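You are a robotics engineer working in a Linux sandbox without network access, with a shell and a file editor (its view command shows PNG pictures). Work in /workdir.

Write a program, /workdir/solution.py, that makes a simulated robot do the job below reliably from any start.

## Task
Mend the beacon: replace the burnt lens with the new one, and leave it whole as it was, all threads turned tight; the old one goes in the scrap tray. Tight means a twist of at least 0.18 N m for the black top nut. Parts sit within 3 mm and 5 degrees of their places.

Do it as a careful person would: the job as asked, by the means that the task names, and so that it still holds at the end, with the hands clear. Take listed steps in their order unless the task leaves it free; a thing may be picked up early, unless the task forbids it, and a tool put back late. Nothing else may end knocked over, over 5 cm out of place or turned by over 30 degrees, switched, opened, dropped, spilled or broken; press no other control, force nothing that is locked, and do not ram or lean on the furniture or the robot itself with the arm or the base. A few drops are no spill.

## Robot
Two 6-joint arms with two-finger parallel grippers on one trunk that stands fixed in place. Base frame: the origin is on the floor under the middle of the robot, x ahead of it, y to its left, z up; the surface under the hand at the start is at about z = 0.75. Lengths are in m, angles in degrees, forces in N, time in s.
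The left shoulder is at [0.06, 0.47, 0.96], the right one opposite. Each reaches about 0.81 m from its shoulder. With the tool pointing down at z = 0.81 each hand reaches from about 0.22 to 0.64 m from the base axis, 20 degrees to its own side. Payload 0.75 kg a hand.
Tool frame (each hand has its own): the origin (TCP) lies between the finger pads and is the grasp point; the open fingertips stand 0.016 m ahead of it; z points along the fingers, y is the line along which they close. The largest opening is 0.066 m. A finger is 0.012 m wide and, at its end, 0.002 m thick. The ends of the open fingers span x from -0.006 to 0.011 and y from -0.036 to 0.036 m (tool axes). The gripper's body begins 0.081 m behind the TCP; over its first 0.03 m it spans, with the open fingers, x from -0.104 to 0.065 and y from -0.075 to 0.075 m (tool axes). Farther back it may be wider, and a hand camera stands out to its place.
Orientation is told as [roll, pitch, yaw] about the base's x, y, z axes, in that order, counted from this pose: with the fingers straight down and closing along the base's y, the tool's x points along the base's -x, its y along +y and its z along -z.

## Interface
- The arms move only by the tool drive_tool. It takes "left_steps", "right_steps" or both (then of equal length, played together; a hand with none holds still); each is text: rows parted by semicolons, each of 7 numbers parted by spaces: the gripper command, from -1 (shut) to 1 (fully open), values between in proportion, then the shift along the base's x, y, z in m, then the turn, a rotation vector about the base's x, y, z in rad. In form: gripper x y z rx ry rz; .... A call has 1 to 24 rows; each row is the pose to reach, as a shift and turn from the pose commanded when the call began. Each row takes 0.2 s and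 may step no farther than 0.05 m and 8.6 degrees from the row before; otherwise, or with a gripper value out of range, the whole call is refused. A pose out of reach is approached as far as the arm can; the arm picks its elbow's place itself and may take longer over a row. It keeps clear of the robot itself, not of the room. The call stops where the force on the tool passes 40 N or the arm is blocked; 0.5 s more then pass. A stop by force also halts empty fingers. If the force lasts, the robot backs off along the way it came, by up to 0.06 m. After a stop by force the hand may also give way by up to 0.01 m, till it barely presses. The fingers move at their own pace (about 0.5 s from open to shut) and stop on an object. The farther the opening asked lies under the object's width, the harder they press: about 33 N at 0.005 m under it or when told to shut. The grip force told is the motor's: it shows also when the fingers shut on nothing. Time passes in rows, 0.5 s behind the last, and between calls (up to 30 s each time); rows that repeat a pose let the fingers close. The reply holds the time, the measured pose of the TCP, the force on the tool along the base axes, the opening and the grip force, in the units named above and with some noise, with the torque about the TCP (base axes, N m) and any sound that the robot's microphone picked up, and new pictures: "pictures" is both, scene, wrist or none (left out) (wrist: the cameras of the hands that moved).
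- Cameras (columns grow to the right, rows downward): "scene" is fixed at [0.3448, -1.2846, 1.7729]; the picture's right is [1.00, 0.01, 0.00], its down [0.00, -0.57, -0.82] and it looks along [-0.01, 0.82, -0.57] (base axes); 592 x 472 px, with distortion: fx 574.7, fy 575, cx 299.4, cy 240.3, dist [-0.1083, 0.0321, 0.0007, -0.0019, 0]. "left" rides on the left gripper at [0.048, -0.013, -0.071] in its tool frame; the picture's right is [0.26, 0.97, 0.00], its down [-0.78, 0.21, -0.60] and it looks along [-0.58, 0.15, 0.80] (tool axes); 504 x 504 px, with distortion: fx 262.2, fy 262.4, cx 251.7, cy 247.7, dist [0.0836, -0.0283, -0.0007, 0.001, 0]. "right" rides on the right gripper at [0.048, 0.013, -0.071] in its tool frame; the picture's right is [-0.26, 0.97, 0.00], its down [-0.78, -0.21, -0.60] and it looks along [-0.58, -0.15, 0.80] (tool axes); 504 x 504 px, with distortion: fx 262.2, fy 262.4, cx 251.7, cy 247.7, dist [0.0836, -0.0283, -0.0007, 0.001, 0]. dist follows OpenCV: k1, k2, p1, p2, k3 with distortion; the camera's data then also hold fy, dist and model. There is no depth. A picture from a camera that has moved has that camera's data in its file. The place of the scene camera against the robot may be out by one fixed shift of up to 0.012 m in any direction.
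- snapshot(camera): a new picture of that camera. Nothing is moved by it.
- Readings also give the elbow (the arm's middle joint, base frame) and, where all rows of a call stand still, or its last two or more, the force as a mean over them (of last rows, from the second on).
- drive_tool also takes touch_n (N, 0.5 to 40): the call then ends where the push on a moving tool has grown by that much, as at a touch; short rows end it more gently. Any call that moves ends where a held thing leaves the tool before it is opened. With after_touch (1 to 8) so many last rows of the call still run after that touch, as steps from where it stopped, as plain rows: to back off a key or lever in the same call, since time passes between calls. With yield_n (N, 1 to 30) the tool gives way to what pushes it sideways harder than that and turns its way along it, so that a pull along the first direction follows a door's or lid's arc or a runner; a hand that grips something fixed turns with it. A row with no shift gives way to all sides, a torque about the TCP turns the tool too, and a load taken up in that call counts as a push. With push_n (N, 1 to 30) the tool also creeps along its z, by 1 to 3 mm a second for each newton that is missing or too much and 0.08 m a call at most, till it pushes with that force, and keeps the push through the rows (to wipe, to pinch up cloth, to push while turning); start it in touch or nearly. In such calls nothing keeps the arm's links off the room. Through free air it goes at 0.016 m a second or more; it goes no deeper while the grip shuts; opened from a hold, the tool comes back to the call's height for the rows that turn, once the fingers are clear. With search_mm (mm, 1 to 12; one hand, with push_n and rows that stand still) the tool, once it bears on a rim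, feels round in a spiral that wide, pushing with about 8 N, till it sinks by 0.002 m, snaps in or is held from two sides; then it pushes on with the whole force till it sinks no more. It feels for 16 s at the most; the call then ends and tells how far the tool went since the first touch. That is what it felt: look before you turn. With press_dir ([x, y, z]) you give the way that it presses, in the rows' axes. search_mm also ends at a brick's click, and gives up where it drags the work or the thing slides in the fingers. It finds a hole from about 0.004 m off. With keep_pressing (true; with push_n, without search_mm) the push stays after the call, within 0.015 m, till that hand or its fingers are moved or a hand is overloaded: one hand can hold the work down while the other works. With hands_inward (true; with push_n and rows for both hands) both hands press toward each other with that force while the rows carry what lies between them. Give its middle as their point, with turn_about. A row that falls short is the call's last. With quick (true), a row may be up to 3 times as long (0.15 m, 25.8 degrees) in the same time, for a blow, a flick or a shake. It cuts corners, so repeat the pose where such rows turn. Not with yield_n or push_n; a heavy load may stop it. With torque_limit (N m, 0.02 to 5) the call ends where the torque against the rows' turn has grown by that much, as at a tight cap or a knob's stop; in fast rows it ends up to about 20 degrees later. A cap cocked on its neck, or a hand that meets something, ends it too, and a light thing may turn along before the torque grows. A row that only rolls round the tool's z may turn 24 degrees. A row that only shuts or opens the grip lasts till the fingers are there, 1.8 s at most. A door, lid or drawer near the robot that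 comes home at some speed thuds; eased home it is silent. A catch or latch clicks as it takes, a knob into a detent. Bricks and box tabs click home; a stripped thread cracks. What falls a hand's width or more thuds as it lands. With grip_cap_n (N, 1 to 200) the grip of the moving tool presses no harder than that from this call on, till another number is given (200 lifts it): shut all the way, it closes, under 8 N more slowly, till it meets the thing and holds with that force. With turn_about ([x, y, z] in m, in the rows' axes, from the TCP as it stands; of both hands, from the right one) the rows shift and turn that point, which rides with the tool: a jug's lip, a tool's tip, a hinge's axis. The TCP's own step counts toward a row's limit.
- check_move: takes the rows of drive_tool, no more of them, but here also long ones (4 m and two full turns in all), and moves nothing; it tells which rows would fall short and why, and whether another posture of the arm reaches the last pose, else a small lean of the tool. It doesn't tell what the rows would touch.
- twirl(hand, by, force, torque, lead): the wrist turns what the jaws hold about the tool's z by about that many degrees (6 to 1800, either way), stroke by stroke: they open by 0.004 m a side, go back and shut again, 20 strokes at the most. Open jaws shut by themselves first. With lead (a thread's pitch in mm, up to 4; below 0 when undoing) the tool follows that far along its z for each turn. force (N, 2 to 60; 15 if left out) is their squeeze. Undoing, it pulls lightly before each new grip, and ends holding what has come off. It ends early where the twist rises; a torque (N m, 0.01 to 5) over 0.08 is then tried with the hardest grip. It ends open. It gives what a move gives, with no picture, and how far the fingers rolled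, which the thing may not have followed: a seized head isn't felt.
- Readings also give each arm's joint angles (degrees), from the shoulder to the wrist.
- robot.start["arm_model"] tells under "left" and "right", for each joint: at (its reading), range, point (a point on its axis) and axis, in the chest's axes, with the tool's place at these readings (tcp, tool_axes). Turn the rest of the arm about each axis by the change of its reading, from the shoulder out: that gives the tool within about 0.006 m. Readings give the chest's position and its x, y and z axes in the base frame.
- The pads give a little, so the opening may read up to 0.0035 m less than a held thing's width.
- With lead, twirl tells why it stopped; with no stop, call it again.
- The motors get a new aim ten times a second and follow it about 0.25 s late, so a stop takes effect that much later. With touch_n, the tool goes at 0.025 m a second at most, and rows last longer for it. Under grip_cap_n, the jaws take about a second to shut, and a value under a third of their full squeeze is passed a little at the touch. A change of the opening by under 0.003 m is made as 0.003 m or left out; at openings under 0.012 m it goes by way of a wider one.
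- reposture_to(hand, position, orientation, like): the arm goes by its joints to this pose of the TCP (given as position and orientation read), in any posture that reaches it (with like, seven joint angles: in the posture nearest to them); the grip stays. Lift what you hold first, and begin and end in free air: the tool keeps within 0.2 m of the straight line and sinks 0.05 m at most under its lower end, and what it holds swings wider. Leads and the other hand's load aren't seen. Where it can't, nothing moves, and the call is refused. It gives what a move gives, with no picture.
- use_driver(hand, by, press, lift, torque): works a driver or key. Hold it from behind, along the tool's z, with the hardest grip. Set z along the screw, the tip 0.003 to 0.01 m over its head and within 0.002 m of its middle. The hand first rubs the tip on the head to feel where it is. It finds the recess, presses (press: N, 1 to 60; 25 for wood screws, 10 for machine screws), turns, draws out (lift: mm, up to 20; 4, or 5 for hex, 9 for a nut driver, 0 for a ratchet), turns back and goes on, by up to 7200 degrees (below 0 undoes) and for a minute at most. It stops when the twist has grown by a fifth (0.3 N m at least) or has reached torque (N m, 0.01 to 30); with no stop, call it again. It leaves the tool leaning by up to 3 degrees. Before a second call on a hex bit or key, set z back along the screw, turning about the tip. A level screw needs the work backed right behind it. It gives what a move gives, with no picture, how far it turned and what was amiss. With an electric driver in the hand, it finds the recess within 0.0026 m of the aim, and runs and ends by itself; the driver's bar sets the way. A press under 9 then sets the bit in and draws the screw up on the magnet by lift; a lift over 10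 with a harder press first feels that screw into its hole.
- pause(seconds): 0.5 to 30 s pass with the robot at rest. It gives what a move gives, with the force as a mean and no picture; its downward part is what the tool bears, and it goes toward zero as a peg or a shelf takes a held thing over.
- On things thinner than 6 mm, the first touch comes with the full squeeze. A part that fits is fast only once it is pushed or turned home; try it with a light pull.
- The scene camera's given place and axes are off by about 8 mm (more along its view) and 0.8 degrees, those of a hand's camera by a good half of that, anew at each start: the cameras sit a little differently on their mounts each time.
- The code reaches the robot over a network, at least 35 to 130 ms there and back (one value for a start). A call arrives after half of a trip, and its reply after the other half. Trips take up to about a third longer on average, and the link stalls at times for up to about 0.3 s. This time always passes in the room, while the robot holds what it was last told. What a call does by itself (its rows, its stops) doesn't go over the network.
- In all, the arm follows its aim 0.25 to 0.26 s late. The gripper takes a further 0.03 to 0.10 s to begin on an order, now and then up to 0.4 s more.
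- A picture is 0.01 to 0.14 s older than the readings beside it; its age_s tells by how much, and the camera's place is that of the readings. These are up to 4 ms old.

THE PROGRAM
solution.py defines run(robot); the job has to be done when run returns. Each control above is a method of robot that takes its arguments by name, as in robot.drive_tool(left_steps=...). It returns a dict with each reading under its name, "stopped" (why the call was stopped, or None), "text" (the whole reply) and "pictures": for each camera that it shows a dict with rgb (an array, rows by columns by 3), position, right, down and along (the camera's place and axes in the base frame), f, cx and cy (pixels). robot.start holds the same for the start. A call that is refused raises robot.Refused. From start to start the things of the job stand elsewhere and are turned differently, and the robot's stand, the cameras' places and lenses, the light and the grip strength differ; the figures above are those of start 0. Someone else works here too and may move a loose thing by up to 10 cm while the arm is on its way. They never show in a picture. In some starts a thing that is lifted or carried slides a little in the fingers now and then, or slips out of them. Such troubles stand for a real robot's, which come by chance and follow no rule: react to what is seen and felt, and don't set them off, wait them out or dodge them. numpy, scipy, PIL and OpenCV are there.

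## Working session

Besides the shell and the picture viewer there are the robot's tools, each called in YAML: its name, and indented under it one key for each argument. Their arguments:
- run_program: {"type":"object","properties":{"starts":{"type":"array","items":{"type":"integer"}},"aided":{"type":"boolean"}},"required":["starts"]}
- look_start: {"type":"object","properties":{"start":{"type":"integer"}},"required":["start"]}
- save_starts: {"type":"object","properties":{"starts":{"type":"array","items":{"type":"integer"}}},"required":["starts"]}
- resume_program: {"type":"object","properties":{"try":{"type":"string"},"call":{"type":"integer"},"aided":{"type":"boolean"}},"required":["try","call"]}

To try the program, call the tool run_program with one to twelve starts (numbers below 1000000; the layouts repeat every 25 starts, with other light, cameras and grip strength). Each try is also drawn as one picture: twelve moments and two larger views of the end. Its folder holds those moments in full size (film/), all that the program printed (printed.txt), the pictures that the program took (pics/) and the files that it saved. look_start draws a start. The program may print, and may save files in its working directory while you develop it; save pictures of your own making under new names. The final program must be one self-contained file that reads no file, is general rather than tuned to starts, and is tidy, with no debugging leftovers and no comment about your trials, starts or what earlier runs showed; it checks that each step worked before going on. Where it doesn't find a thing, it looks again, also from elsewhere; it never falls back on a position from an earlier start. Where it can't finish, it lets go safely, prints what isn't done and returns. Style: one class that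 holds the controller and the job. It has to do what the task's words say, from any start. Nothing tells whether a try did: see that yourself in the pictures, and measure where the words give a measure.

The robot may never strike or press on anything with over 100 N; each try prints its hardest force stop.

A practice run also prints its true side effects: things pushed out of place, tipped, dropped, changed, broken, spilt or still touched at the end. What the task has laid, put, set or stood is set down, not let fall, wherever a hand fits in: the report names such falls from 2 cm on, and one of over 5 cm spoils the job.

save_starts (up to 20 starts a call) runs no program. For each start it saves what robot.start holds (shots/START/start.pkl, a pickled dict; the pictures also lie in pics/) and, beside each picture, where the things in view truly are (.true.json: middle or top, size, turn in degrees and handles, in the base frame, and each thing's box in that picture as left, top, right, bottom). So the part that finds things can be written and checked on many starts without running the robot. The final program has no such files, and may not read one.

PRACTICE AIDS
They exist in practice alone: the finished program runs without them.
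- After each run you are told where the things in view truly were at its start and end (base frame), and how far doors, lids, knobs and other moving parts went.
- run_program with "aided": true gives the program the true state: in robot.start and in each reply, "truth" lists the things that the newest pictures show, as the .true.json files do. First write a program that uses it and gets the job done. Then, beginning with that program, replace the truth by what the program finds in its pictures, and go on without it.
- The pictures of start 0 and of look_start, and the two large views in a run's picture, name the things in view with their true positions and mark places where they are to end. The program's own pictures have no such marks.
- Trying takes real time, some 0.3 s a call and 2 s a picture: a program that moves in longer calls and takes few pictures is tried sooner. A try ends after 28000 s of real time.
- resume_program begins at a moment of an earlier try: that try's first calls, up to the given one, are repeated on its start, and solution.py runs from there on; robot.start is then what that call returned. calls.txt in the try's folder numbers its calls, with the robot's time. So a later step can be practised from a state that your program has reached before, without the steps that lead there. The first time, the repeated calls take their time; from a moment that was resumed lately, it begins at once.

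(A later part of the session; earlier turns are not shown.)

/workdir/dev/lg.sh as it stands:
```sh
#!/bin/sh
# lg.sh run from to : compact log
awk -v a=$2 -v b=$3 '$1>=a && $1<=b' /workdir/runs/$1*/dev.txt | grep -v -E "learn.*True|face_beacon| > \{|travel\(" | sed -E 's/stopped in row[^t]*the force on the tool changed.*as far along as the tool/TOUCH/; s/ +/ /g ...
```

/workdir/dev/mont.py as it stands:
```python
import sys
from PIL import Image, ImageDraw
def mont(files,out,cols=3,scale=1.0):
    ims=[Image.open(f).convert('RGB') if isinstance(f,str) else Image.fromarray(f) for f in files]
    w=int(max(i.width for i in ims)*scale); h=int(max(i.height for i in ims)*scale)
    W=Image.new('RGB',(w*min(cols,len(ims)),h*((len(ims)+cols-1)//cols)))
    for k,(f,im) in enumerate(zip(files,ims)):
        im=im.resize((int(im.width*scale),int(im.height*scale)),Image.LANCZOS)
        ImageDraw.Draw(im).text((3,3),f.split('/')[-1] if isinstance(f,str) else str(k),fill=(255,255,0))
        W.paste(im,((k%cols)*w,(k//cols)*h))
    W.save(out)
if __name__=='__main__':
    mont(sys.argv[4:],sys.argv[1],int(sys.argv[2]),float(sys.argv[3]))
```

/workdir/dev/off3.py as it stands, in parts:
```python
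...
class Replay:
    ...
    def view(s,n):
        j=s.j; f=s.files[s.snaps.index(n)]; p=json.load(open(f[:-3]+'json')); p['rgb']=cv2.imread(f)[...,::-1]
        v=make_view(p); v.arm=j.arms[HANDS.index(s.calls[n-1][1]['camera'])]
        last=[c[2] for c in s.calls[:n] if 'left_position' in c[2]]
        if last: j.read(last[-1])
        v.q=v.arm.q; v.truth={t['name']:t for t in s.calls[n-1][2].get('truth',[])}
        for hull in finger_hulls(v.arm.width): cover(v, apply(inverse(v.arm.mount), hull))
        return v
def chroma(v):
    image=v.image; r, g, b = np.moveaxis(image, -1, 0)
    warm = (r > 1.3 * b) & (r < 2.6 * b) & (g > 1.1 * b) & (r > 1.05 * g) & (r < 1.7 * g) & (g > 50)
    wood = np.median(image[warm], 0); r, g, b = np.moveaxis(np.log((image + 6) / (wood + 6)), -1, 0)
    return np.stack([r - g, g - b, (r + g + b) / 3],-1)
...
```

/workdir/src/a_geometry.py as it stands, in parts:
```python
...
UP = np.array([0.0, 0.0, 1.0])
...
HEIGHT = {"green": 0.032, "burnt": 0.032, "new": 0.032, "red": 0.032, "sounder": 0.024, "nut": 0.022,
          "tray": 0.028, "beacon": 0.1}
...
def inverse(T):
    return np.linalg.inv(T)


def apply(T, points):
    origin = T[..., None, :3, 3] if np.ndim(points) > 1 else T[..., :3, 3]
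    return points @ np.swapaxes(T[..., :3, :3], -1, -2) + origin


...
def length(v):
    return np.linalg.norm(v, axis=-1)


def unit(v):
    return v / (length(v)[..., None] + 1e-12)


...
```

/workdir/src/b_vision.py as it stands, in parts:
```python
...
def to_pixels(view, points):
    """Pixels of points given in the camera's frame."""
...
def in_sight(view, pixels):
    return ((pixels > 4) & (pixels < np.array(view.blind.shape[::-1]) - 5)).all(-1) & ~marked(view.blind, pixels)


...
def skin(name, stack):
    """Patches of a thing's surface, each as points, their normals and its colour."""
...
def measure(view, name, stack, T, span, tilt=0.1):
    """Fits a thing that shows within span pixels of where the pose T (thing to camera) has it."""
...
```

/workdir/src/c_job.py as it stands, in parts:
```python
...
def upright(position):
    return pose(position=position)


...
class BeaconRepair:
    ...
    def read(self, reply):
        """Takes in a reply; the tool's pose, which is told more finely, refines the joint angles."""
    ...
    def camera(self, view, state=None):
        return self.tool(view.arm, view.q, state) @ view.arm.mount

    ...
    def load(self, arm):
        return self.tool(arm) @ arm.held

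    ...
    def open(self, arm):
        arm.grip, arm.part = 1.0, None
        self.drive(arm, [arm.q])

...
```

```bash
cd /workdir && grep -n -E "set_down ends|find ends|nut score" runs/023_start8/dev.txt | cut -c1-260 | tail -12; echo; grep -E "new|!!!" runs/023_start14/dev.txt | grep -v "set_down ends"| cut -c1-200 | head -50; echo; grep -E "new|!!!" runs/023_start18/dev.txt | grep -v "set_down ends"| cut -c1-200 | head -14; grep -B8 -m1 '!!!' runs/023_start18/dev.txt | cut -c1-200
```

```text
127: 102   198    . pic 102 nut score 0.93 share 0.77 like 0.96 moved [ 0.6  0.4 -1.7 -0.4 -2.2  0.0]
130: 104   202    . pic 104 nut score 0.90 share 0.76 like 0.45 moved [ 0.1 -0.2  0.0 -0.6 -0.5 -0.3]
135: 112   211    . pic 112 nut score 0.77 share 1.00 like 0.97 moved [-0.2  2.1 -9.0 -5.6  5.4  0.1]
136: 112   211   set_down ends -> None new [408.3  -3.7 762.1] true [401.0  -3.0 766.0] tray [ 360.9 -316.0  756.8] true [ 353.0 -313.0  764.0] nut [289.2  31.7 749.7] true [285.0  30.0 761.0]
158: 137   244   set_down ends -> None new [408.3  -3.7 762.1] true [401.0  -3.0 766.0] tray [ 360.9 -316.0  756.8] true [ 353.0 -313.0  764.0] nut [289.2  31.7 749.7] true [285.0  30.0 761.0] sounder [ 408.6 -191.4  761.2] true [ 404.0 -189.0  762.0]
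180: 155   273   set_down ends -> None new [408.3  -3.7 762.1] true [401.0  -3.0 766.0] tray [ 360.9 -316.0  756.8] true [ 353.0 -313.0  764.0] nut [289.2  31.7 749.7] true [285.0  30.0 761.0] sounder [ 408.6 -191.4  761.2] true [ 404.0 -189.0  762.0] red [ 26
202: 181   310   set_down ends -> None new [408.3  -3.7 762.1] true [401.0  -3.0 766.0] tray [ 360.9 -316.0  756.8] true [ 353.0 -313.0  764.0] nut [289.2  31.7 749.7] true [285.0  30.0 761.0] sounder [ 408.6 -191.4  761.2] true [ 404.0 -189.0  762.0] red [ 26

  31    68   . pic 4 detect new merit 0.82 score 0.96 [650.1 120.3 758.1] tilt 1
  31    68   . pic 10 detect new merit 0.71 score 0.83 [665.6 103.4 742.7] tilt 0
  31    68   . pic 12 detect new merit 0.71 score 0.85 [660.5 121.0 743.0] tilt 1
  31    68   . pic 13 detect new merit 0.66 score 0.96 [662.1 142.3 749.9] tilt 0
  31    68   . pic 18 detect new merit 0.82 score 0.96 [647.9 121.2 762.3] tilt 1
  31    68   . pic 28 detect new merit 0.75 score 0.87 [664.8 116.8 748.9] tilt 0
  31    68  survey ends -> None new [647.9 121.2 762.3] true [632.0 113.0 768.0] tray [292.5 -59.4 760.2] true [286.0 -61.0 764.0]
 186   305  shift(new)
 186   305   pick(left, new, [648 121 746] h-0 l0, [642 121 774] h-0 l50)
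 189   312    . pic 189 new score 0.95 share 1.00 like 0.04 moved [-11.6  -1.2   2.4  -1.0   0.4  -0.2]
 189   312    !!! pick RuntimeError("the new lens isn't where it was") 
 191   313  find(new)
 218   380   !!! travel RuntimeError('there is no clear way for the hand') 
 220   382  find(new)
 246   442   !!! travel RuntimeError('there is no clear way for the hand') 
 248   444  find(new)
 276   512   !!! find RuntimeError("the new lens isn't to be seen") 
 278   514  find(new)
 282   528   . pic 282 detect new merit 0.78 score 0.91 [646.0 117.0 761.3] tilt 1
 282   528  find ends -> None new [646.0 117.0 761.3] true [632.0 113.0 768.0] tray [292.5 -59.4 760.2] true [286.0 -61.0 764.0] nut [408.0  69.1 757.2] true [402.0  63.0 761.0] sounder [350.9 251.0 7
 282   528  shift(new)
 282   528   pick(left, new, [646 117 745] h-1 l0, [640 117 773] h-1 l50)
 285   535    . pic 285 new score 0.95 share 1.00 like 0.04 moved [-9.5  2.8  3.4 -1.2  0.4  1.5]
 285   535    !!! pick RuntimeError("the new lens isn't where it was") 
 287   537  find(new)
 312   597   !!! travel RuntimeError('there is no clear way for the hand') 
 314   599  find(new)
 339   651   !!! travel RuntimeError('there is no clear way for the hand') 
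 341   653  find(new)
 368   718   !!! find RuntimeError("the new lens isn't to be seen") 
 370   720  find(new)
 374   733   . pic 374 detect new merit 0.79 score 0.92 [645.7 116.8 761.0] tilt 1
 374   733  find ends -> None new [645.7 116.8 761.0] true [632.0 113.0 768.0] tray [292.5 -59.4 760.2] true [286.0 -61.0 764.0] nut [408.0  69.1 757.2] true [402.0  63.0 761.0] sounder [350.9 251.0 7
 374   733  shift(new)
 374   733   pick(left, new, [646 117 745] h0 l0, [640 117 772] h0 l50)
 377   740    . pic 377 new score 0.95 share 1.00 like 0.04 moved [-9.1  3.1  3.9 -1.1  0.4  1.5]
 377   740    !!! pick RuntimeError("the new lens isn't where it was") 
 382   754  END mishaps 21 ["the new lens isn't in", "the beacon isn't whole", "the nut isn't drawn tight", "the work isn't checked"] cpu 42

  29    62   . pic 1 detect new merit 0.55 score 0.80 [506.9 256.7 785.7] tilt 89
  29    62   . pic 12 detect new merit 0.61 score 0.76 [503.1 242.3 802.6] tilt 110
  29    62   . pic 13 detect new merit 0.68 score 0.79 [561.6 336.9 741.9] tilt 90
  29    62   . pic 22 detect new merit 0.47 score 0.83 [512.0 263.2 782.8] tilt 89
  29    62   . pic 25 detect new merit 0.75 score 0.88 [507.0 258.9 788.7] tilt 90
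  29    62  survey ends -> None new [507.0 258.9 788.7] true [508.0 253.0 789.0] tray [ 321.5 -173.8  757.9] true [ 323.0 -173.0  764.0]
 130   227    !!! set_down RuntimeError("the place for the sounder isn't as it was") 
 192   326  find ends -> None new [507.0 258.9 788.7] true [508.0 253.0 789.0] tray [ 321.5 -173.8  757.9] true [ 323.0 -173.0  764.0] nut [269.4   9.9 759.2] true [271.0   5.0 761.0] sounder [288.5 3
 192   326  shift(new)
 192   326   !!! shift RuntimeError('no grip serves to move the new lens') 
 194   329  shift(new)
 194   329   !!! shift RuntimeError('no grip serves to move the new lens') 
 196   331  shift(new)
 196   331   !!! shift RuntimeError('no grip serves to move the new lens') 
 123   219    . pic 123 sounder score 0.97 share 0.73 like 0.80 moved [ 0.3  0.3  0.3 -0.4  0.5  0.2]
 123   219    shows(pic123, [290 230 750] h-0 l0, 0.0340, 0) -> True 
 125   222       > {'touch_n': 10} stopped in row 6 (left hand): the force on the tool changed by as much as was asked; the commanded pose now lies on the row's line, as far along as the tool got
 127   224       > {'touch_n': 4} stopped in row 3 (left hand): the force on the tool changed by as much as was asked; the commanded pose now lies on the row's line, as far along as the tool got
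 128   225    rise(left, -0.0159, 0.0030, touch_n=4) -> stopped in row 3 (left hand): the force on the tool changed by as much as was asked; the commanded pose now lies on the row's line, as far along
 129   226       > {'touch_n': 4} stopped in row 3 (left hand): the force on the tool changed by as much as was asked; the commanded pose now lies on the row's line, as far along as the tool got
 130   227    rise(left, -0.0157, 0.0030, touch_n=4) -> stopped in row 3 (left hand): the force on the tool changed by as much as was asked; the commanded pose now lies on the row's line, as far along
 130   227    lower(left, 0.7500) -> 0.0097 tcp-B [-87.5 127.2  29.2] w 48.1 Fz -0.6 M 0.03 foot-B [-89.1 129.3   9.8] tilt [-0.2  0.2]
 130   227    !!! set_down RuntimeError("the place for the sounder isn't as it was") 
```

```bash
cd /workdir && cat /tmp/crop.py; ls runs/023_start3/ov | sort -n | tr '\n' ' '; python dev/mont.py v/m.jpg 2 0.7 runs/023_start3/ov/114.jpg runs/023_start3/ov/107.jpg
```

```text
import sys,cv2,numpy as np,glob
ims=[]
for s in sys.argv[2:]:
    run,n,x,y,w=s.split(',')
    im=cv2.imread(glob.glob(f'/workdir/runs/{run}*/ov/{n}.jpg')[0]); x,y,w=int(x),int(y),int(w)
    ims.append(cv2.resize(im[max(0,y-w):y+w,max(0,x-w):x+w],(500,500),interpolation=cv2.INTER_CUBIC))
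c=int(sys.argv[1])
while len(ims)%c: ims.append(ims[0]*0)
cv2.imwrite('/workdir/v/m.jpg',np.vstack([np.hstack(ims[i:i+c]) for i in range(0,len(ims),c)]))
1.jpg 4.jpg 9.jpg 11.jpg 12.jpg 15.jpg 17.jpg 19.jpg 21.jpg 24.jpg 26.jpg 28.jpg 30.jpg 33.jpg 42.jpg 47.jpg 53.jpg 59.jpg 68.jpg 74.jpg 85.jpg 91.jpg 99.jpg 105.jpg 107.jpg 114.jpg 116.jpg 127.jpg 129.jpg 137.jpg 139.jpg 150.jpg 152.jpg 160.jpg 164.jpg 171.jpg 174.jpg 182.jpg 186.jpg 195.jpg 197.jpg 200.jpg 210.jpg 221.jpg 223.jpg 226.jpg 236.jpg 246.jpg 248.jpg 252.jpg 
```

View /workdir/v/m.jpg

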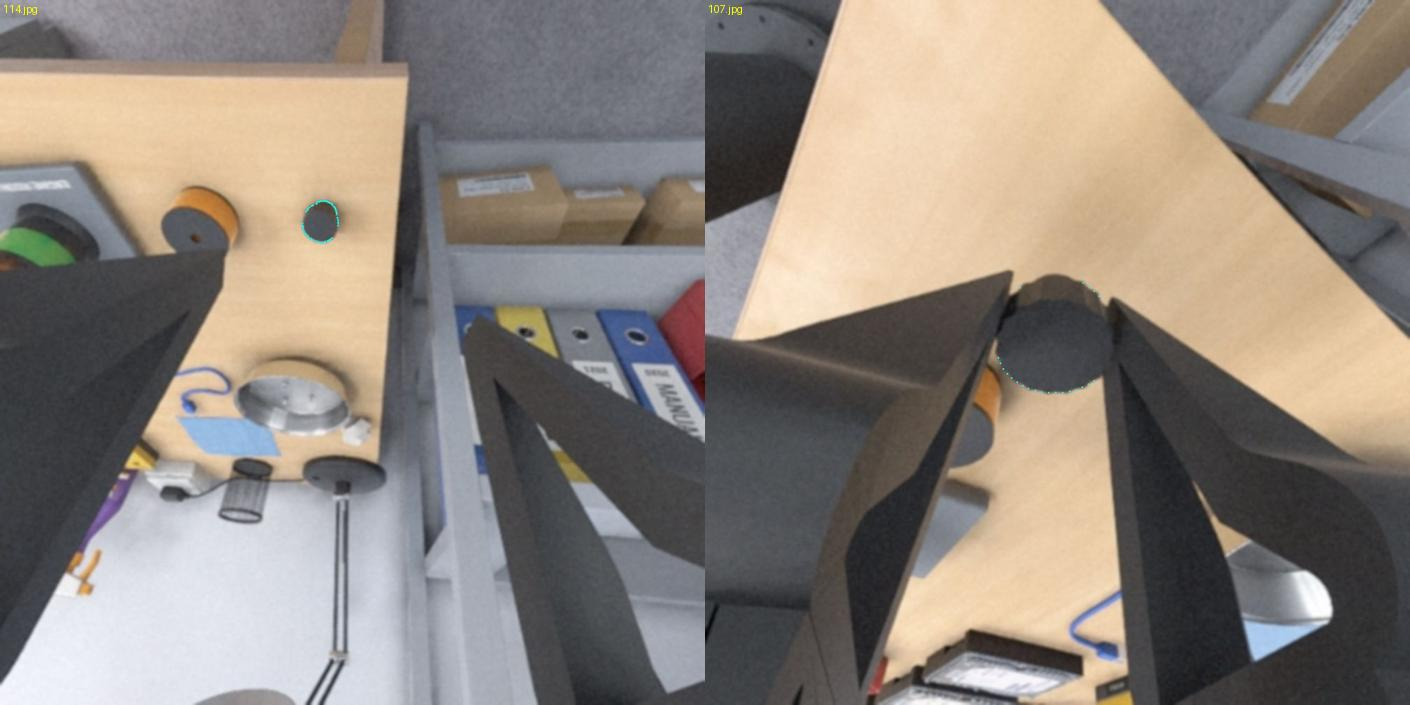

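```bash
cd /workdir && ls runs/023_start18/ov | sort -n | tr '\n' ' '; python dev/mont.py v/m.jpg 2 0.65 runs/023_start8/ov/112.jpg runs/023_start14/ov/189.jpg runs/023_start18/ov/123.jpg runs/023_start18/ov/25.jpg; sh dev/lg.sh 023_start18 130 160 170 | head -30
```

```text
1.jpg 4.jpg 10.jpg 12.jpg 13.jpg 16.jpg 18.jpg 20.jpg 22.jpg 25.jpg 27.jpg 29.jpg 31.jpg 34.jpg 40.jpg 49.jpg 55.jpg 62.jpg 68.jpg 75.jpg 81.jpg 86.jpg 94.jpg 101.jpg 103.jpg 111.jpg 113.jpg 121.jpg 123.jpg 134.jpg 136.jpg 144.jpg 146.jpg 155.jpg 157.jpg 165.jpg 169.jpg 178.jpg 181.jpg 189.jpg 192.jpg  130 227 rise(left, -0.0157, 0.0030, touch_n=4) -> stopped in row 3 (left hand): the force on the tool changed by as much as was asked; the commanded pose now lies on the
 130 227 lower(left, 0.7500) -> 0.0097 tcp-B [-87.5 127.2 29.2] w 48.1 Fz -0.6 M 0.03 foot-B [-89.1 129.3 9.8] tilt [-0.2 0.2]
 130 227 !!! set_down RuntimeError("the place for the sounder isn't as it was") 
 130 227 recover()
 133 230 rise(left, 0.0451, 0.0100) -> None tcp-B [-86.7 127.0 73.6] w 48.1 Fz -2.7 M 0.01 foot-B [-88.3 129.1 54.2] tilt [-0.4 0.0]
 134 230 . pic 134 sounder score 0.94 share 0.77 like 0.89 moved [-0.2 0.2 -8.4 1.2 0.8 -0.2]
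 134 230 set_down(left, [], [], 0)
 136 233 . pic 136 sounder score 1.00 share 0.77 like 0.97 moved [0.3 -0.2 -0.3 -1.2 -1.3 -0.0]
 136 233 shows(pic136, [290 330 750] h-0 l0, 0.0340, 0) -> True 
 140 238 rise(left, -0.0132, 0.0030, touch_n=4) -> stopped in row 5 (left hand): the force on the tool changed by as much as was asked; the commanded pose now lies on the
 140 238 lower(left, 0.7500) -> 0.0016 tcp-B [-89.9 229.7 29.8] w 48.1 Fz -0.5 M -0.04 foot-B [-91.8 231.7 1.7] tilt [0.1 0.2]
 144 242 . pic 144 sounder score 0.82 share 1.00 like 0.98 moved [0.3 -0.6 -0.0 -0.9 -0.6 -0.0]
 144 242 set_down ends -> None new [507.0 258.9 788.7] true [508.0 253.0 789.0] tray [321.5 -173.8 757.9] true [323.0 -173.0 764.0] nut [269.4 9.9 759.2] true [271.0 5.0 
 144 242 shift(red, to_tray=False, park=True)
 144 242 pick(left, red, [380 100 850] h-0 l0, [380 99 879] h-23 l10)
 146 247 . pic 146 beacon score 0.95 share 1.00 like 0.90 moved [1.1 0.2 -0.7 0.2 -0.2 0.1]
 148 251 reach(left, [381 99 879] h-23 l10, 0.0080, touch_n=15) -> None miss [-1.0 0.7 -0.7 0.3 -0.1 -0.3]
 151 254 aim(left, [2.0 0.0 9.0], [380.5 98.9 869.9]) -> None tcp-B [0.5 -0.4 127.6] w 65.9 Fz 1.9 M 0.03
 152 255 shut(left, red, 25) -> True tcp-B [1.1 -0.8 127.1] w 48.3 Fz 5.3 M 0.03
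 153 257 rise(left, 0.0150, 0.0060) -> None tcp-B [1.0 -0.7 140.0] w 48.3 Fz -1.8 M 0.02 foot-B [-0.0 0.1 112.9] tilt [-0.0 -0.1]
 154 260 rise(left, 0.0751, 0.0100) -> None tcp-B [0.4 -0.8 216.7] w 48.3 Fz -2.4 M 0.03 foot-B [-0.7 0.1 189.6] tilt [0.1 -0.1]
 155 260 . pic 155 red score 0.96 share 0.79 like 0.97 moved [0.4 -0.4 0.1 -0.4 -0.9 0.0]
 155 260 set_down(left, [], [], 0)
 157 263 . pic 157 red score 0.92 share 0.79 like 0.96 moved [0.1 0.0 -0.0 0.2 -0.1 0.0]
 157 263 shows(pic157, [350 -30 750] h-0 l0, 0.0340, 0) -> True 
```

View /workdir/v/m.jpg

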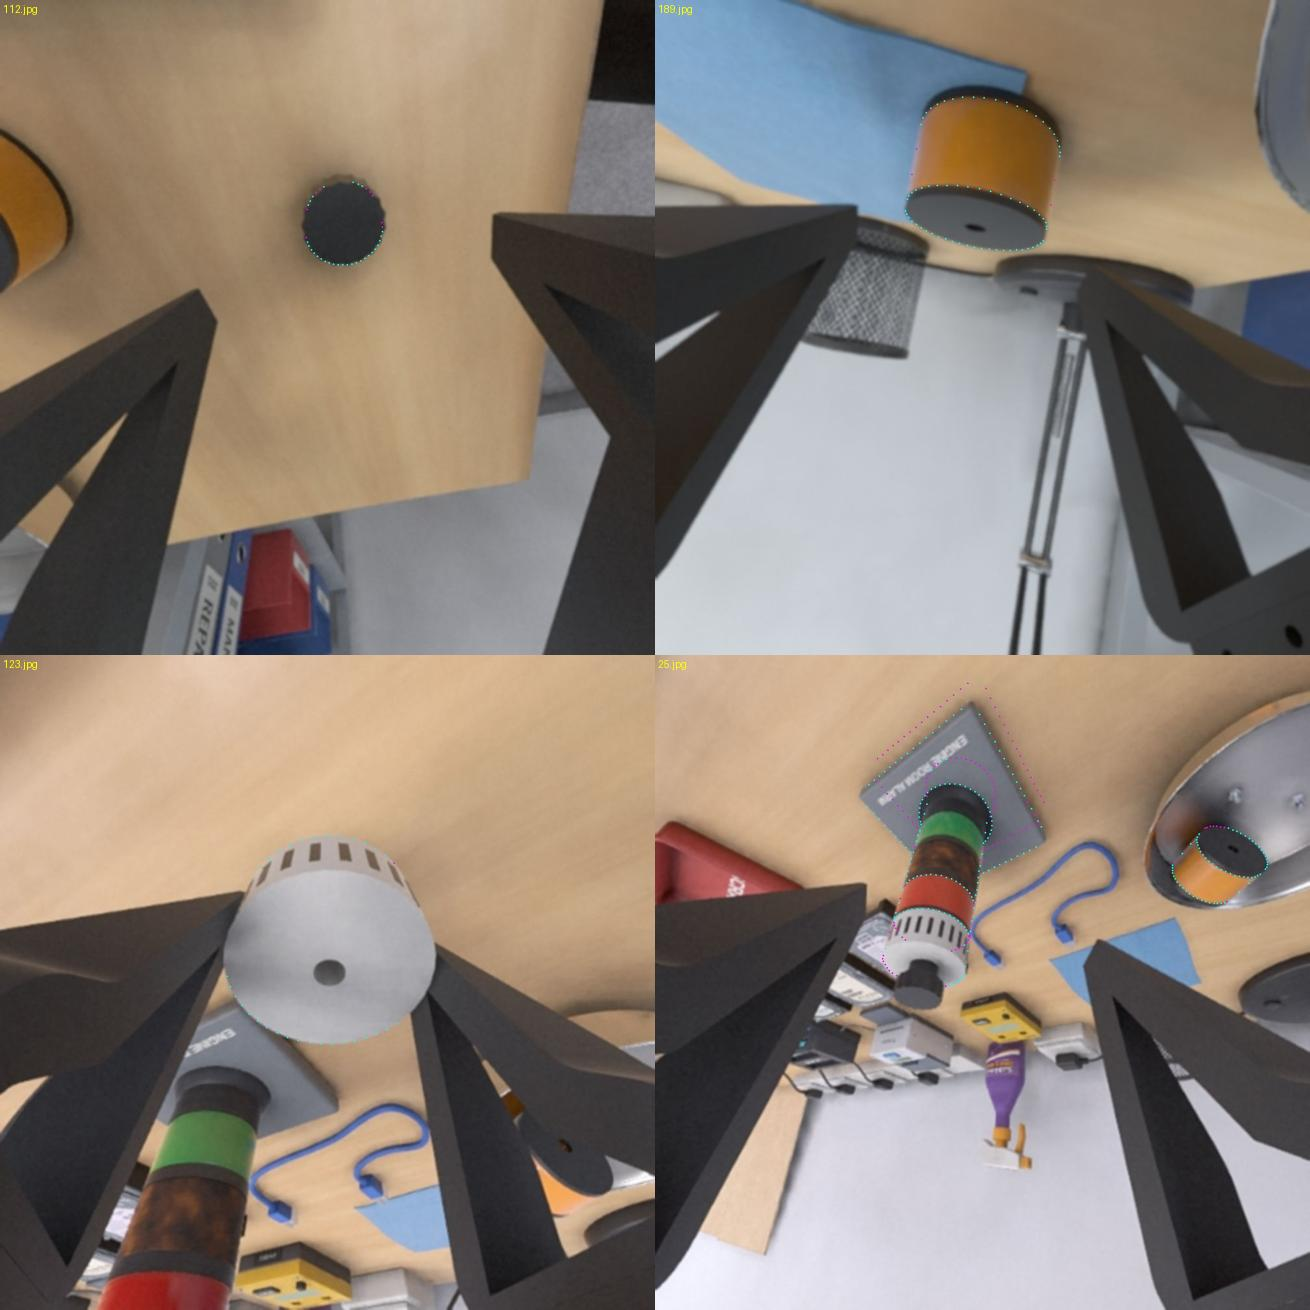

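```bash
cd /workdir && python - <<'E'
import json,glob
seen={}
for f in glob.glob('shots/18/*.true.json')+glob.glob('shots/18/*/*.true.json'):
    d=json.load(open(f))
    for t in (d if isinstance(d,list) else d.get('things',d)):
        seen[t['name']+str(t.get('centre'))]=t
for k,t in seen.items(): print({a:b for a,b in t.items() if a not in('box','handles')})
E
ls shots/18 shots/18/*
```

```text
{'name': 'beacon base', 'centre': [0.382, 0.096, 0.833], 'size': [0.11, 0.11, 0.166], 'yaw': -92.0, 'tilt': 0, 'foot_top_z': [0.75, 0.916]}
{'name': 'green lens', 'centre': [0.382, 0.096, 0.802], 'size': [0.05, 0.05, 0.032], 'yaw': -92.0, 'tilt': 0, 'foot_top_z': [0.786, 0.818]}
{'name': 'new lens', 'centre': [0.508, 0.253, 0.789], 'size': [0.05, 0.05, 0.032], 'yaw': 43.0, 'tilt': 90, 'foot_top_z': [0.757, 0.821]}
{'name': 'red lens', 'centre': [0.382, 0.096, 0.866], 'size': [0.05, 0.05, 0.032], 'yaw': -92.0, 'tilt': 0, 'foot_top_z': [0.85, 0.882]}
{'name': 'white sounder', 'centre': [0.382, 0.096, 0.894], 'size': [0.05, 0.05, 0.024], 'yaw': -92.0, 'tilt': 0, 'foot_top_z': [0.882, 0.906]}
{'name': 'black top nut', 'centre': [0.382, 0.096, 0.917], 'size': [0.028, 0.028, 0.022], 'yaw': -92.0, 'tilt': 0, 'foot_top_z': [0.906, 0.928]}
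{'name': 'burnt lens', 'centre': [0.382, 0.096, 0.834], 'size': [0.05, 0.05, 0.032], 'yaw': -92.0, 'tilt': 0, 'foot_top_z': [0.818, 0.85]}
{'name': 'col scrap', 'top': [0.323, -0.173, 0.754], 'size': [0.114, 0.114], 'yaw': -75.0}
{'name': 'case screw', 'centre': [0.472, 0.273, 0.768], 'size': [0.007, 0.008, 0.009], 'yaw': 10.0, 'tilt': 0, 'foot_top_z': [0.764, 0.773]}
{'name': 'scrap tray', 'centre': [0.323, -0.173, 0.764], 'size': [0.12, 0.12, 0.028], 'yaw': -75.0, 'tilt': 0, 'foot_top_z': [0.75, 0.778]}
{'name': 'steel parts dish', 'centre': [0.49, 0.285, 0.771], 'size': [0.15, 0.146, 0.042], 'yaw': -90.0, 'tilt': 0, 'foot_top_z': [0.75, 0.792]}
{'name': 'case screw', 'centre': [0.5, 0.305, 0.768], 'size': [0.007, 0.008, 0.009], 'yaw': -70.0, 'tilt': 0, 'foot_top_z': [0.764, 0.773]}
{'name': 'patch lead', 'centre': [0.503, 0.109, 0.753], 'corners': [[0.551, 0.01, 0.756], [0.518, 0.181, 0.753], [0.466, 0.174, 0.753], [0.508, 0.017, 0.753]], 'top_z': 0.756}
{'name': 'hard drive', 'centre': [0.492, -0.085, 0.76], 'size': [0.102, 0.147, 0.02], 'yaw': -89.0, 'tilt': 0, 'foot_top_z': [0.75, 0.77]}
{'name': 'left patch plug', 'centre': [0.568, 0.11, 0.757], 'size': [0.014, 0.014, 0.034], 'yaw': -90.0, 'tilt': 90, 'foot_top_z': [0.75, 0.764]}
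{'name': 'paper ball', 'centre': [0.588, 0.362, 0.768], 'corners': [[0.61, 0.372, 0.766], [0.588, 0.387, 0.771], [0.564, 0.362, 0.771], [0.585, 0.34, 0.763]], 'top_z': 0.786}
shots/18/start.pkl

shots/18:
pics
start.pkl

shots/18/pics:
000_left.json
000_left.png
000_left.true.json
000_right.json
000_right.png
000_right.true.json
000_scene.json
000_scene.png
000_scene.true.json
```

```bash
cd /workdir && python /tmp/crop.py 3 023_start18,25,860,330,140 023_start18,13,500,500,500 023_start18,22,500,500,500 023_start18,1,500,500,500 023_start18,12,500,500,500 023_start18,27,500,500,500
```

```text
(no output)
```

View /workdir/v/m.jpg

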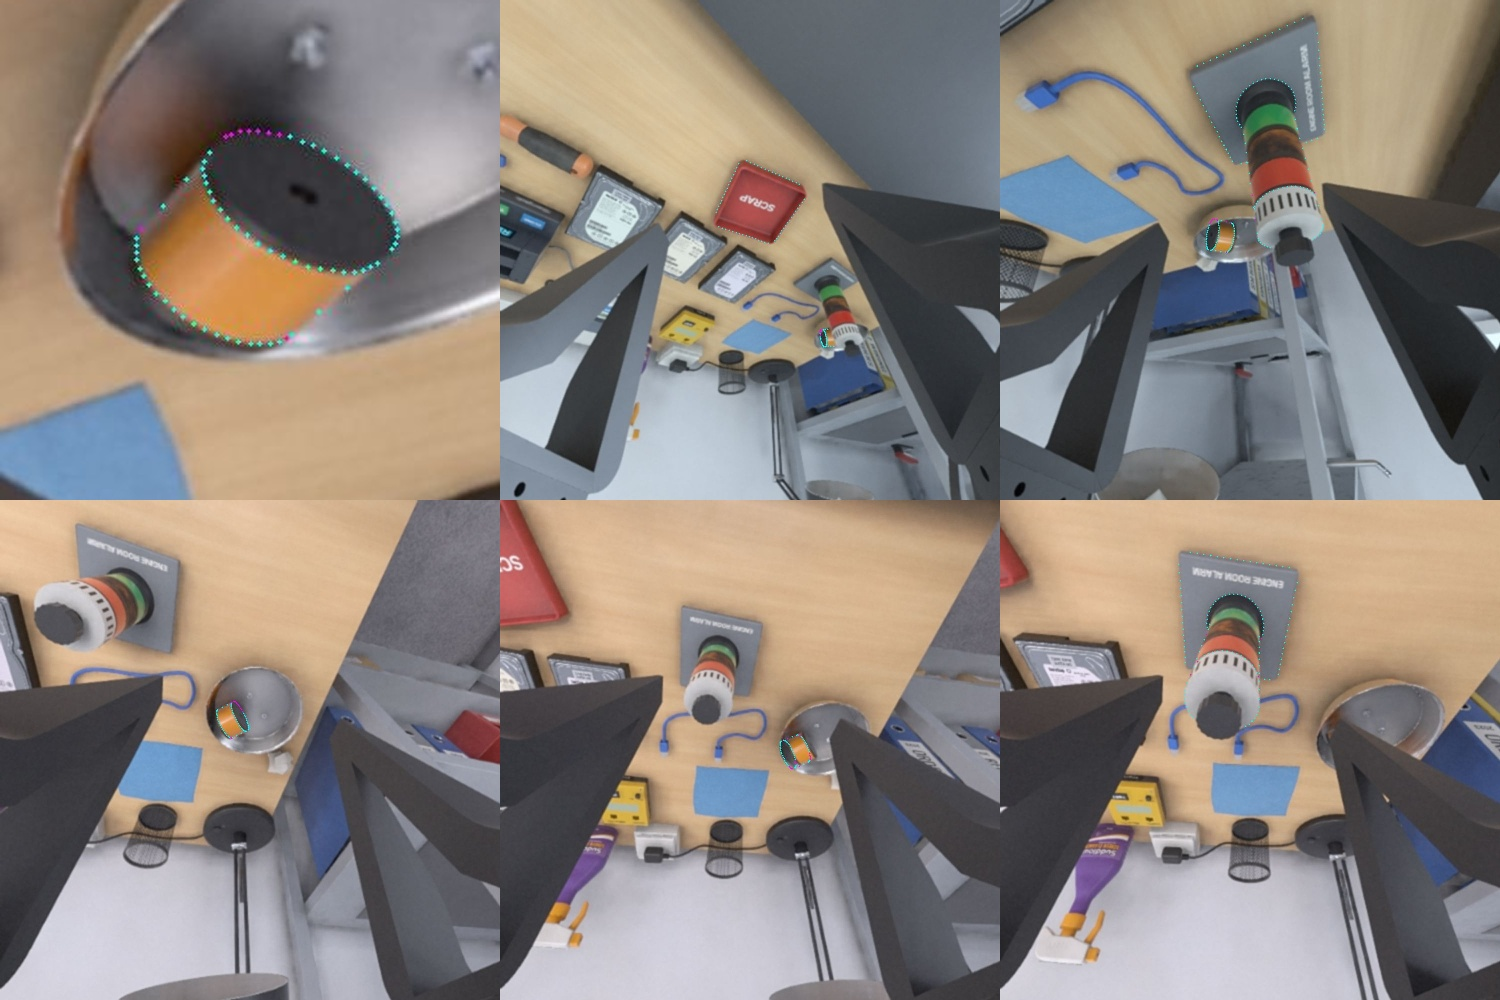

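```bash
cd /workdir && cat > /tmp/col.py <<'E'
exec(open('/workdir/dev/off3.py').read())
TN = {'new': 'new lens', 'red': 'red lens', 'burnt': 'burnt lens', 'sounder': 'white sounder', 'nut': 'black top nut'}
out=[]
for run in ['022_start2','022_start8','023_start3','023_start8','023_start9','023_start14','023_start15','023_start18']:
    r=Replay(run); j=r.j
    for n in r.snaps:
        v=r.view(n); ch=None
        b=v.truth.get('beacon base')
        for name,tn in TN.items():
            t=v.truth.get(tn)
            if not t or t['tilt']>3 or t['centre'][2]>0.78: continue
            place=upright(np.array(t['centre'])-HEIGHT[name]/2*UP); T=inverse(j.camera(v))@place
            if T[2,3]<0.03: continue
            f=measure(v,name,[],T,20,tilt=0.01)
            if f.score<0.7 or f.share<0.95: continue
            if ch is None: ch=chroma(v)
            for k,(points,normals,colour) in enumerate(skin(name,[])):
                P=apply(f.T,points); fac=(normals@f.T[:3,:3].T*unit(P)).sum(1); px=to_pixels(v,P); ok=(fac<-0.2)&in_sight(v,px)
                for p,fa,nn in zip(px[ok],fac[ok],normals[ok]):
                    out.append((name,abs(nn[2])>.5,fa,*ch[int(round(p[1])),int(round(p[0]))],length(f.T[:3,3]),run,n))
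pickle.dump(out,open('/tmp/col.pkl','wb'))
for name in TN:
  for end in (False,True):
    for lo,hi in ((-1,-.7),(-.7,-.45),(-.45,-.2)):
      a=np.array([o[3:6] for o in out if o[0]==name and o[1]==end and lo<=o[2]<hi])
      if len(a)>10: print(name,'end' if end else 'wall',lo,len(a),*[np.percentile(a[:,i],[2,10,50,90,98]) for i in range(3)])
E
time python /tmp/col.py
```

```text
new wall -1 452 [-0.21  0.31  0.36  0.39  0.41] [0.02 0.42 0.94 1.19 1.27] [-0.93 -0.81 -0.63 -0.42 -0.12]
new wall -0.7 463 [-0.    0.28  0.35  0.39  0.41] [0.14 0.26 0.73 0.99 1.1 ] [-0.94 -0.84 -0.64 -0.35 -0.21]
new wall -0.45 763 [-0.01  0.12  0.25  0.33  0.35] [-0.27 -0.1   0.34  0.58  0.7 ] [-0.77 -0.7  -0.49 -0.19  0.01]
new end -1 892 [-0.25 -0.24 -0.22 -0.2  -0.18] [-0.4  -0.38 -0.34 -0.3  -0.29] [-1.26 -1.21 -1.08 -0.91 -0.86]
new end -0.7 596 [-0.34 -0.24 -0.21 -0.09  0.14] [-0.46 -0.37 -0.34 -0.23 -0.02] [-1.27 -1.03 -0.98 -0.88 -0.79]
new end -0.45 496 [-0.28 -0.25 -0.19 -0.02  0.06] [-0.39 -0.35 -0.33 -0.19 -0.04] [-1.19 -1.13 -0.64 -0.47 -0.34]
red wall -1 94 [0.79 0.89 1.02 1.09 1.26] [-0.07  0.02  0.09  0.17  0.22] [-1.12 -1.05 -0.95 -0.86 -0.8 ]
red wall -0.7 242 [0.59 0.66 0.83 0.98 1.04] [0.01 0.03 0.07 0.15 0.2 ] [-1.1  -1.03 -0.91 -0.79 -0.73]
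red wall -0.45 268 [0.22 0.29 0.47 0.73 0.79] [-0.01  0.01  0.05  0.12  0.16] [-0.9  -0.82 -0.6  -0.36 -0.29]
red end -1 464 [-0.25 -0.24 -0.22 -0.18 -0.15] [-0.38 -0.37 -0.35 -0.32 -0.29] [-1.26 -1.13 -0.99 -0.86 -0.84]
red end -0.7 272 [-0.26 -0.23 -0.17 -0.06  0.05] [-0.39 -0.37 -0.33 -0.25 -0.06] [-1.29 -1.26 -1.18 -0.87 -0.81]
red end -0.45 32 [-0.23 -0.23 -0.19 -0.13 -0.1 ] [-0.34 -0.34 -0.32 -0.2  -0.17] [-0.8  -0.75 -0.69 -0.54 -0.39]
burnt wall -1 17 [0.28 0.3  0.39 0.51 0.55] [-0.29 -0.25 -0.17 -0.03 -0.  ] [-2.06 -1.97 -1.85 -1.76 -1.75]
burnt wall -0.7 74 [0.2  0.33 0.43 0.56 0.68] [-0.27 -0.21 -0.04  0.16  0.28] [-1.98 -1.91 -1.73 -1.49 -1.33]
burnt wall -0.45 188 [0.19 0.28 0.42 0.51 0.58] [-0.32 -0.27 -0.16  0.07  0.17] [-1.78 -1.71 -1.51 -1.27 -1.14]
burnt end -1 326 [-0.26 -0.24 -0.22 -0.18 -0.16] [-0.39 -0.37 -0.35 -0.32 -0.3 ] [-1.1  -1.06 -0.96 -0.79 -0.64]
burnt end -0.7 90 [-0.25 -0.22 -0.17 -0.12 -0.07] [-0.37 -0.35 -0.32 -0.28 -0.28] [-1.1  -1.03 -0.96 -0.85 -0.8 ]
sounder end -1 80 [-0.22 -0.22 -0.21 -0.2  -0.19] [-0.31 -0.31 -0.29 -0.27 -0.26] [-0.06  0.08  0.22  0.36  0.38]
sounder end -0.7 50 [-0.22 -0.22 -0.21 -0.2  -0.19] [-0.31 -0.31 -0.31 -0.3  -0.28] [0.16 0.17 0.25 0.29 0.35]
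sounder end -0.45 30 [-0.22 -0.22 -0.2  -0.19 -0.19] [-0.3  -0.3  -0.28 -0.28 -0.27] [0.3  0.31 0.34 0.35 0.36]
nut wall -1 303 [-0.19 -0.09  0.02  0.21  0.31] [-0.28 -0.21 -0.09  0.18  0.31] [-1.88 -1.56 -1.37 -1.03 -0.36]
nut wall -0.7 757 [-0.13 -0.08  0.01  0.12  0.22] [-0.26 -0.19 -0.04  0.12  0.23] [-1.57 -1.44 -1.26 -0.94 -0.63]
nut wall -0.45 1151 [-0.19 -0.09  0.01  0.06  0.15] [-0.3  -0.19 -0.03  0.05  0.17] [-1.39 -1.27 -1.02 -0.74 -0.51]
nut end -1 883 [-0.25 -0.23 -0.21 -0.15 -0.03] [-0.38 -0.37 -0.34 -0.28 -0.15] [-1.16 -1.11 -1.01 -0.89 -0.67]
nut end -0.7 269 [-0.24 -0.21 -0.14  0.06  0.11] [-0.38 -0.35 -0.29 -0.02  0.09] [-1.28 -1.23 -1.11 -0.72 -0.57]
nut end -0.45 80 [-0.23 -0.2  -0.16 -0.03  0.11] [-0.34 -0.33 -0.28 -0.1   0.04] [-1.2  -1.12 -0.81 -0.56 -0.52]
real	0m24.431s
user	0m24.148s
sys	0m0.224s
```

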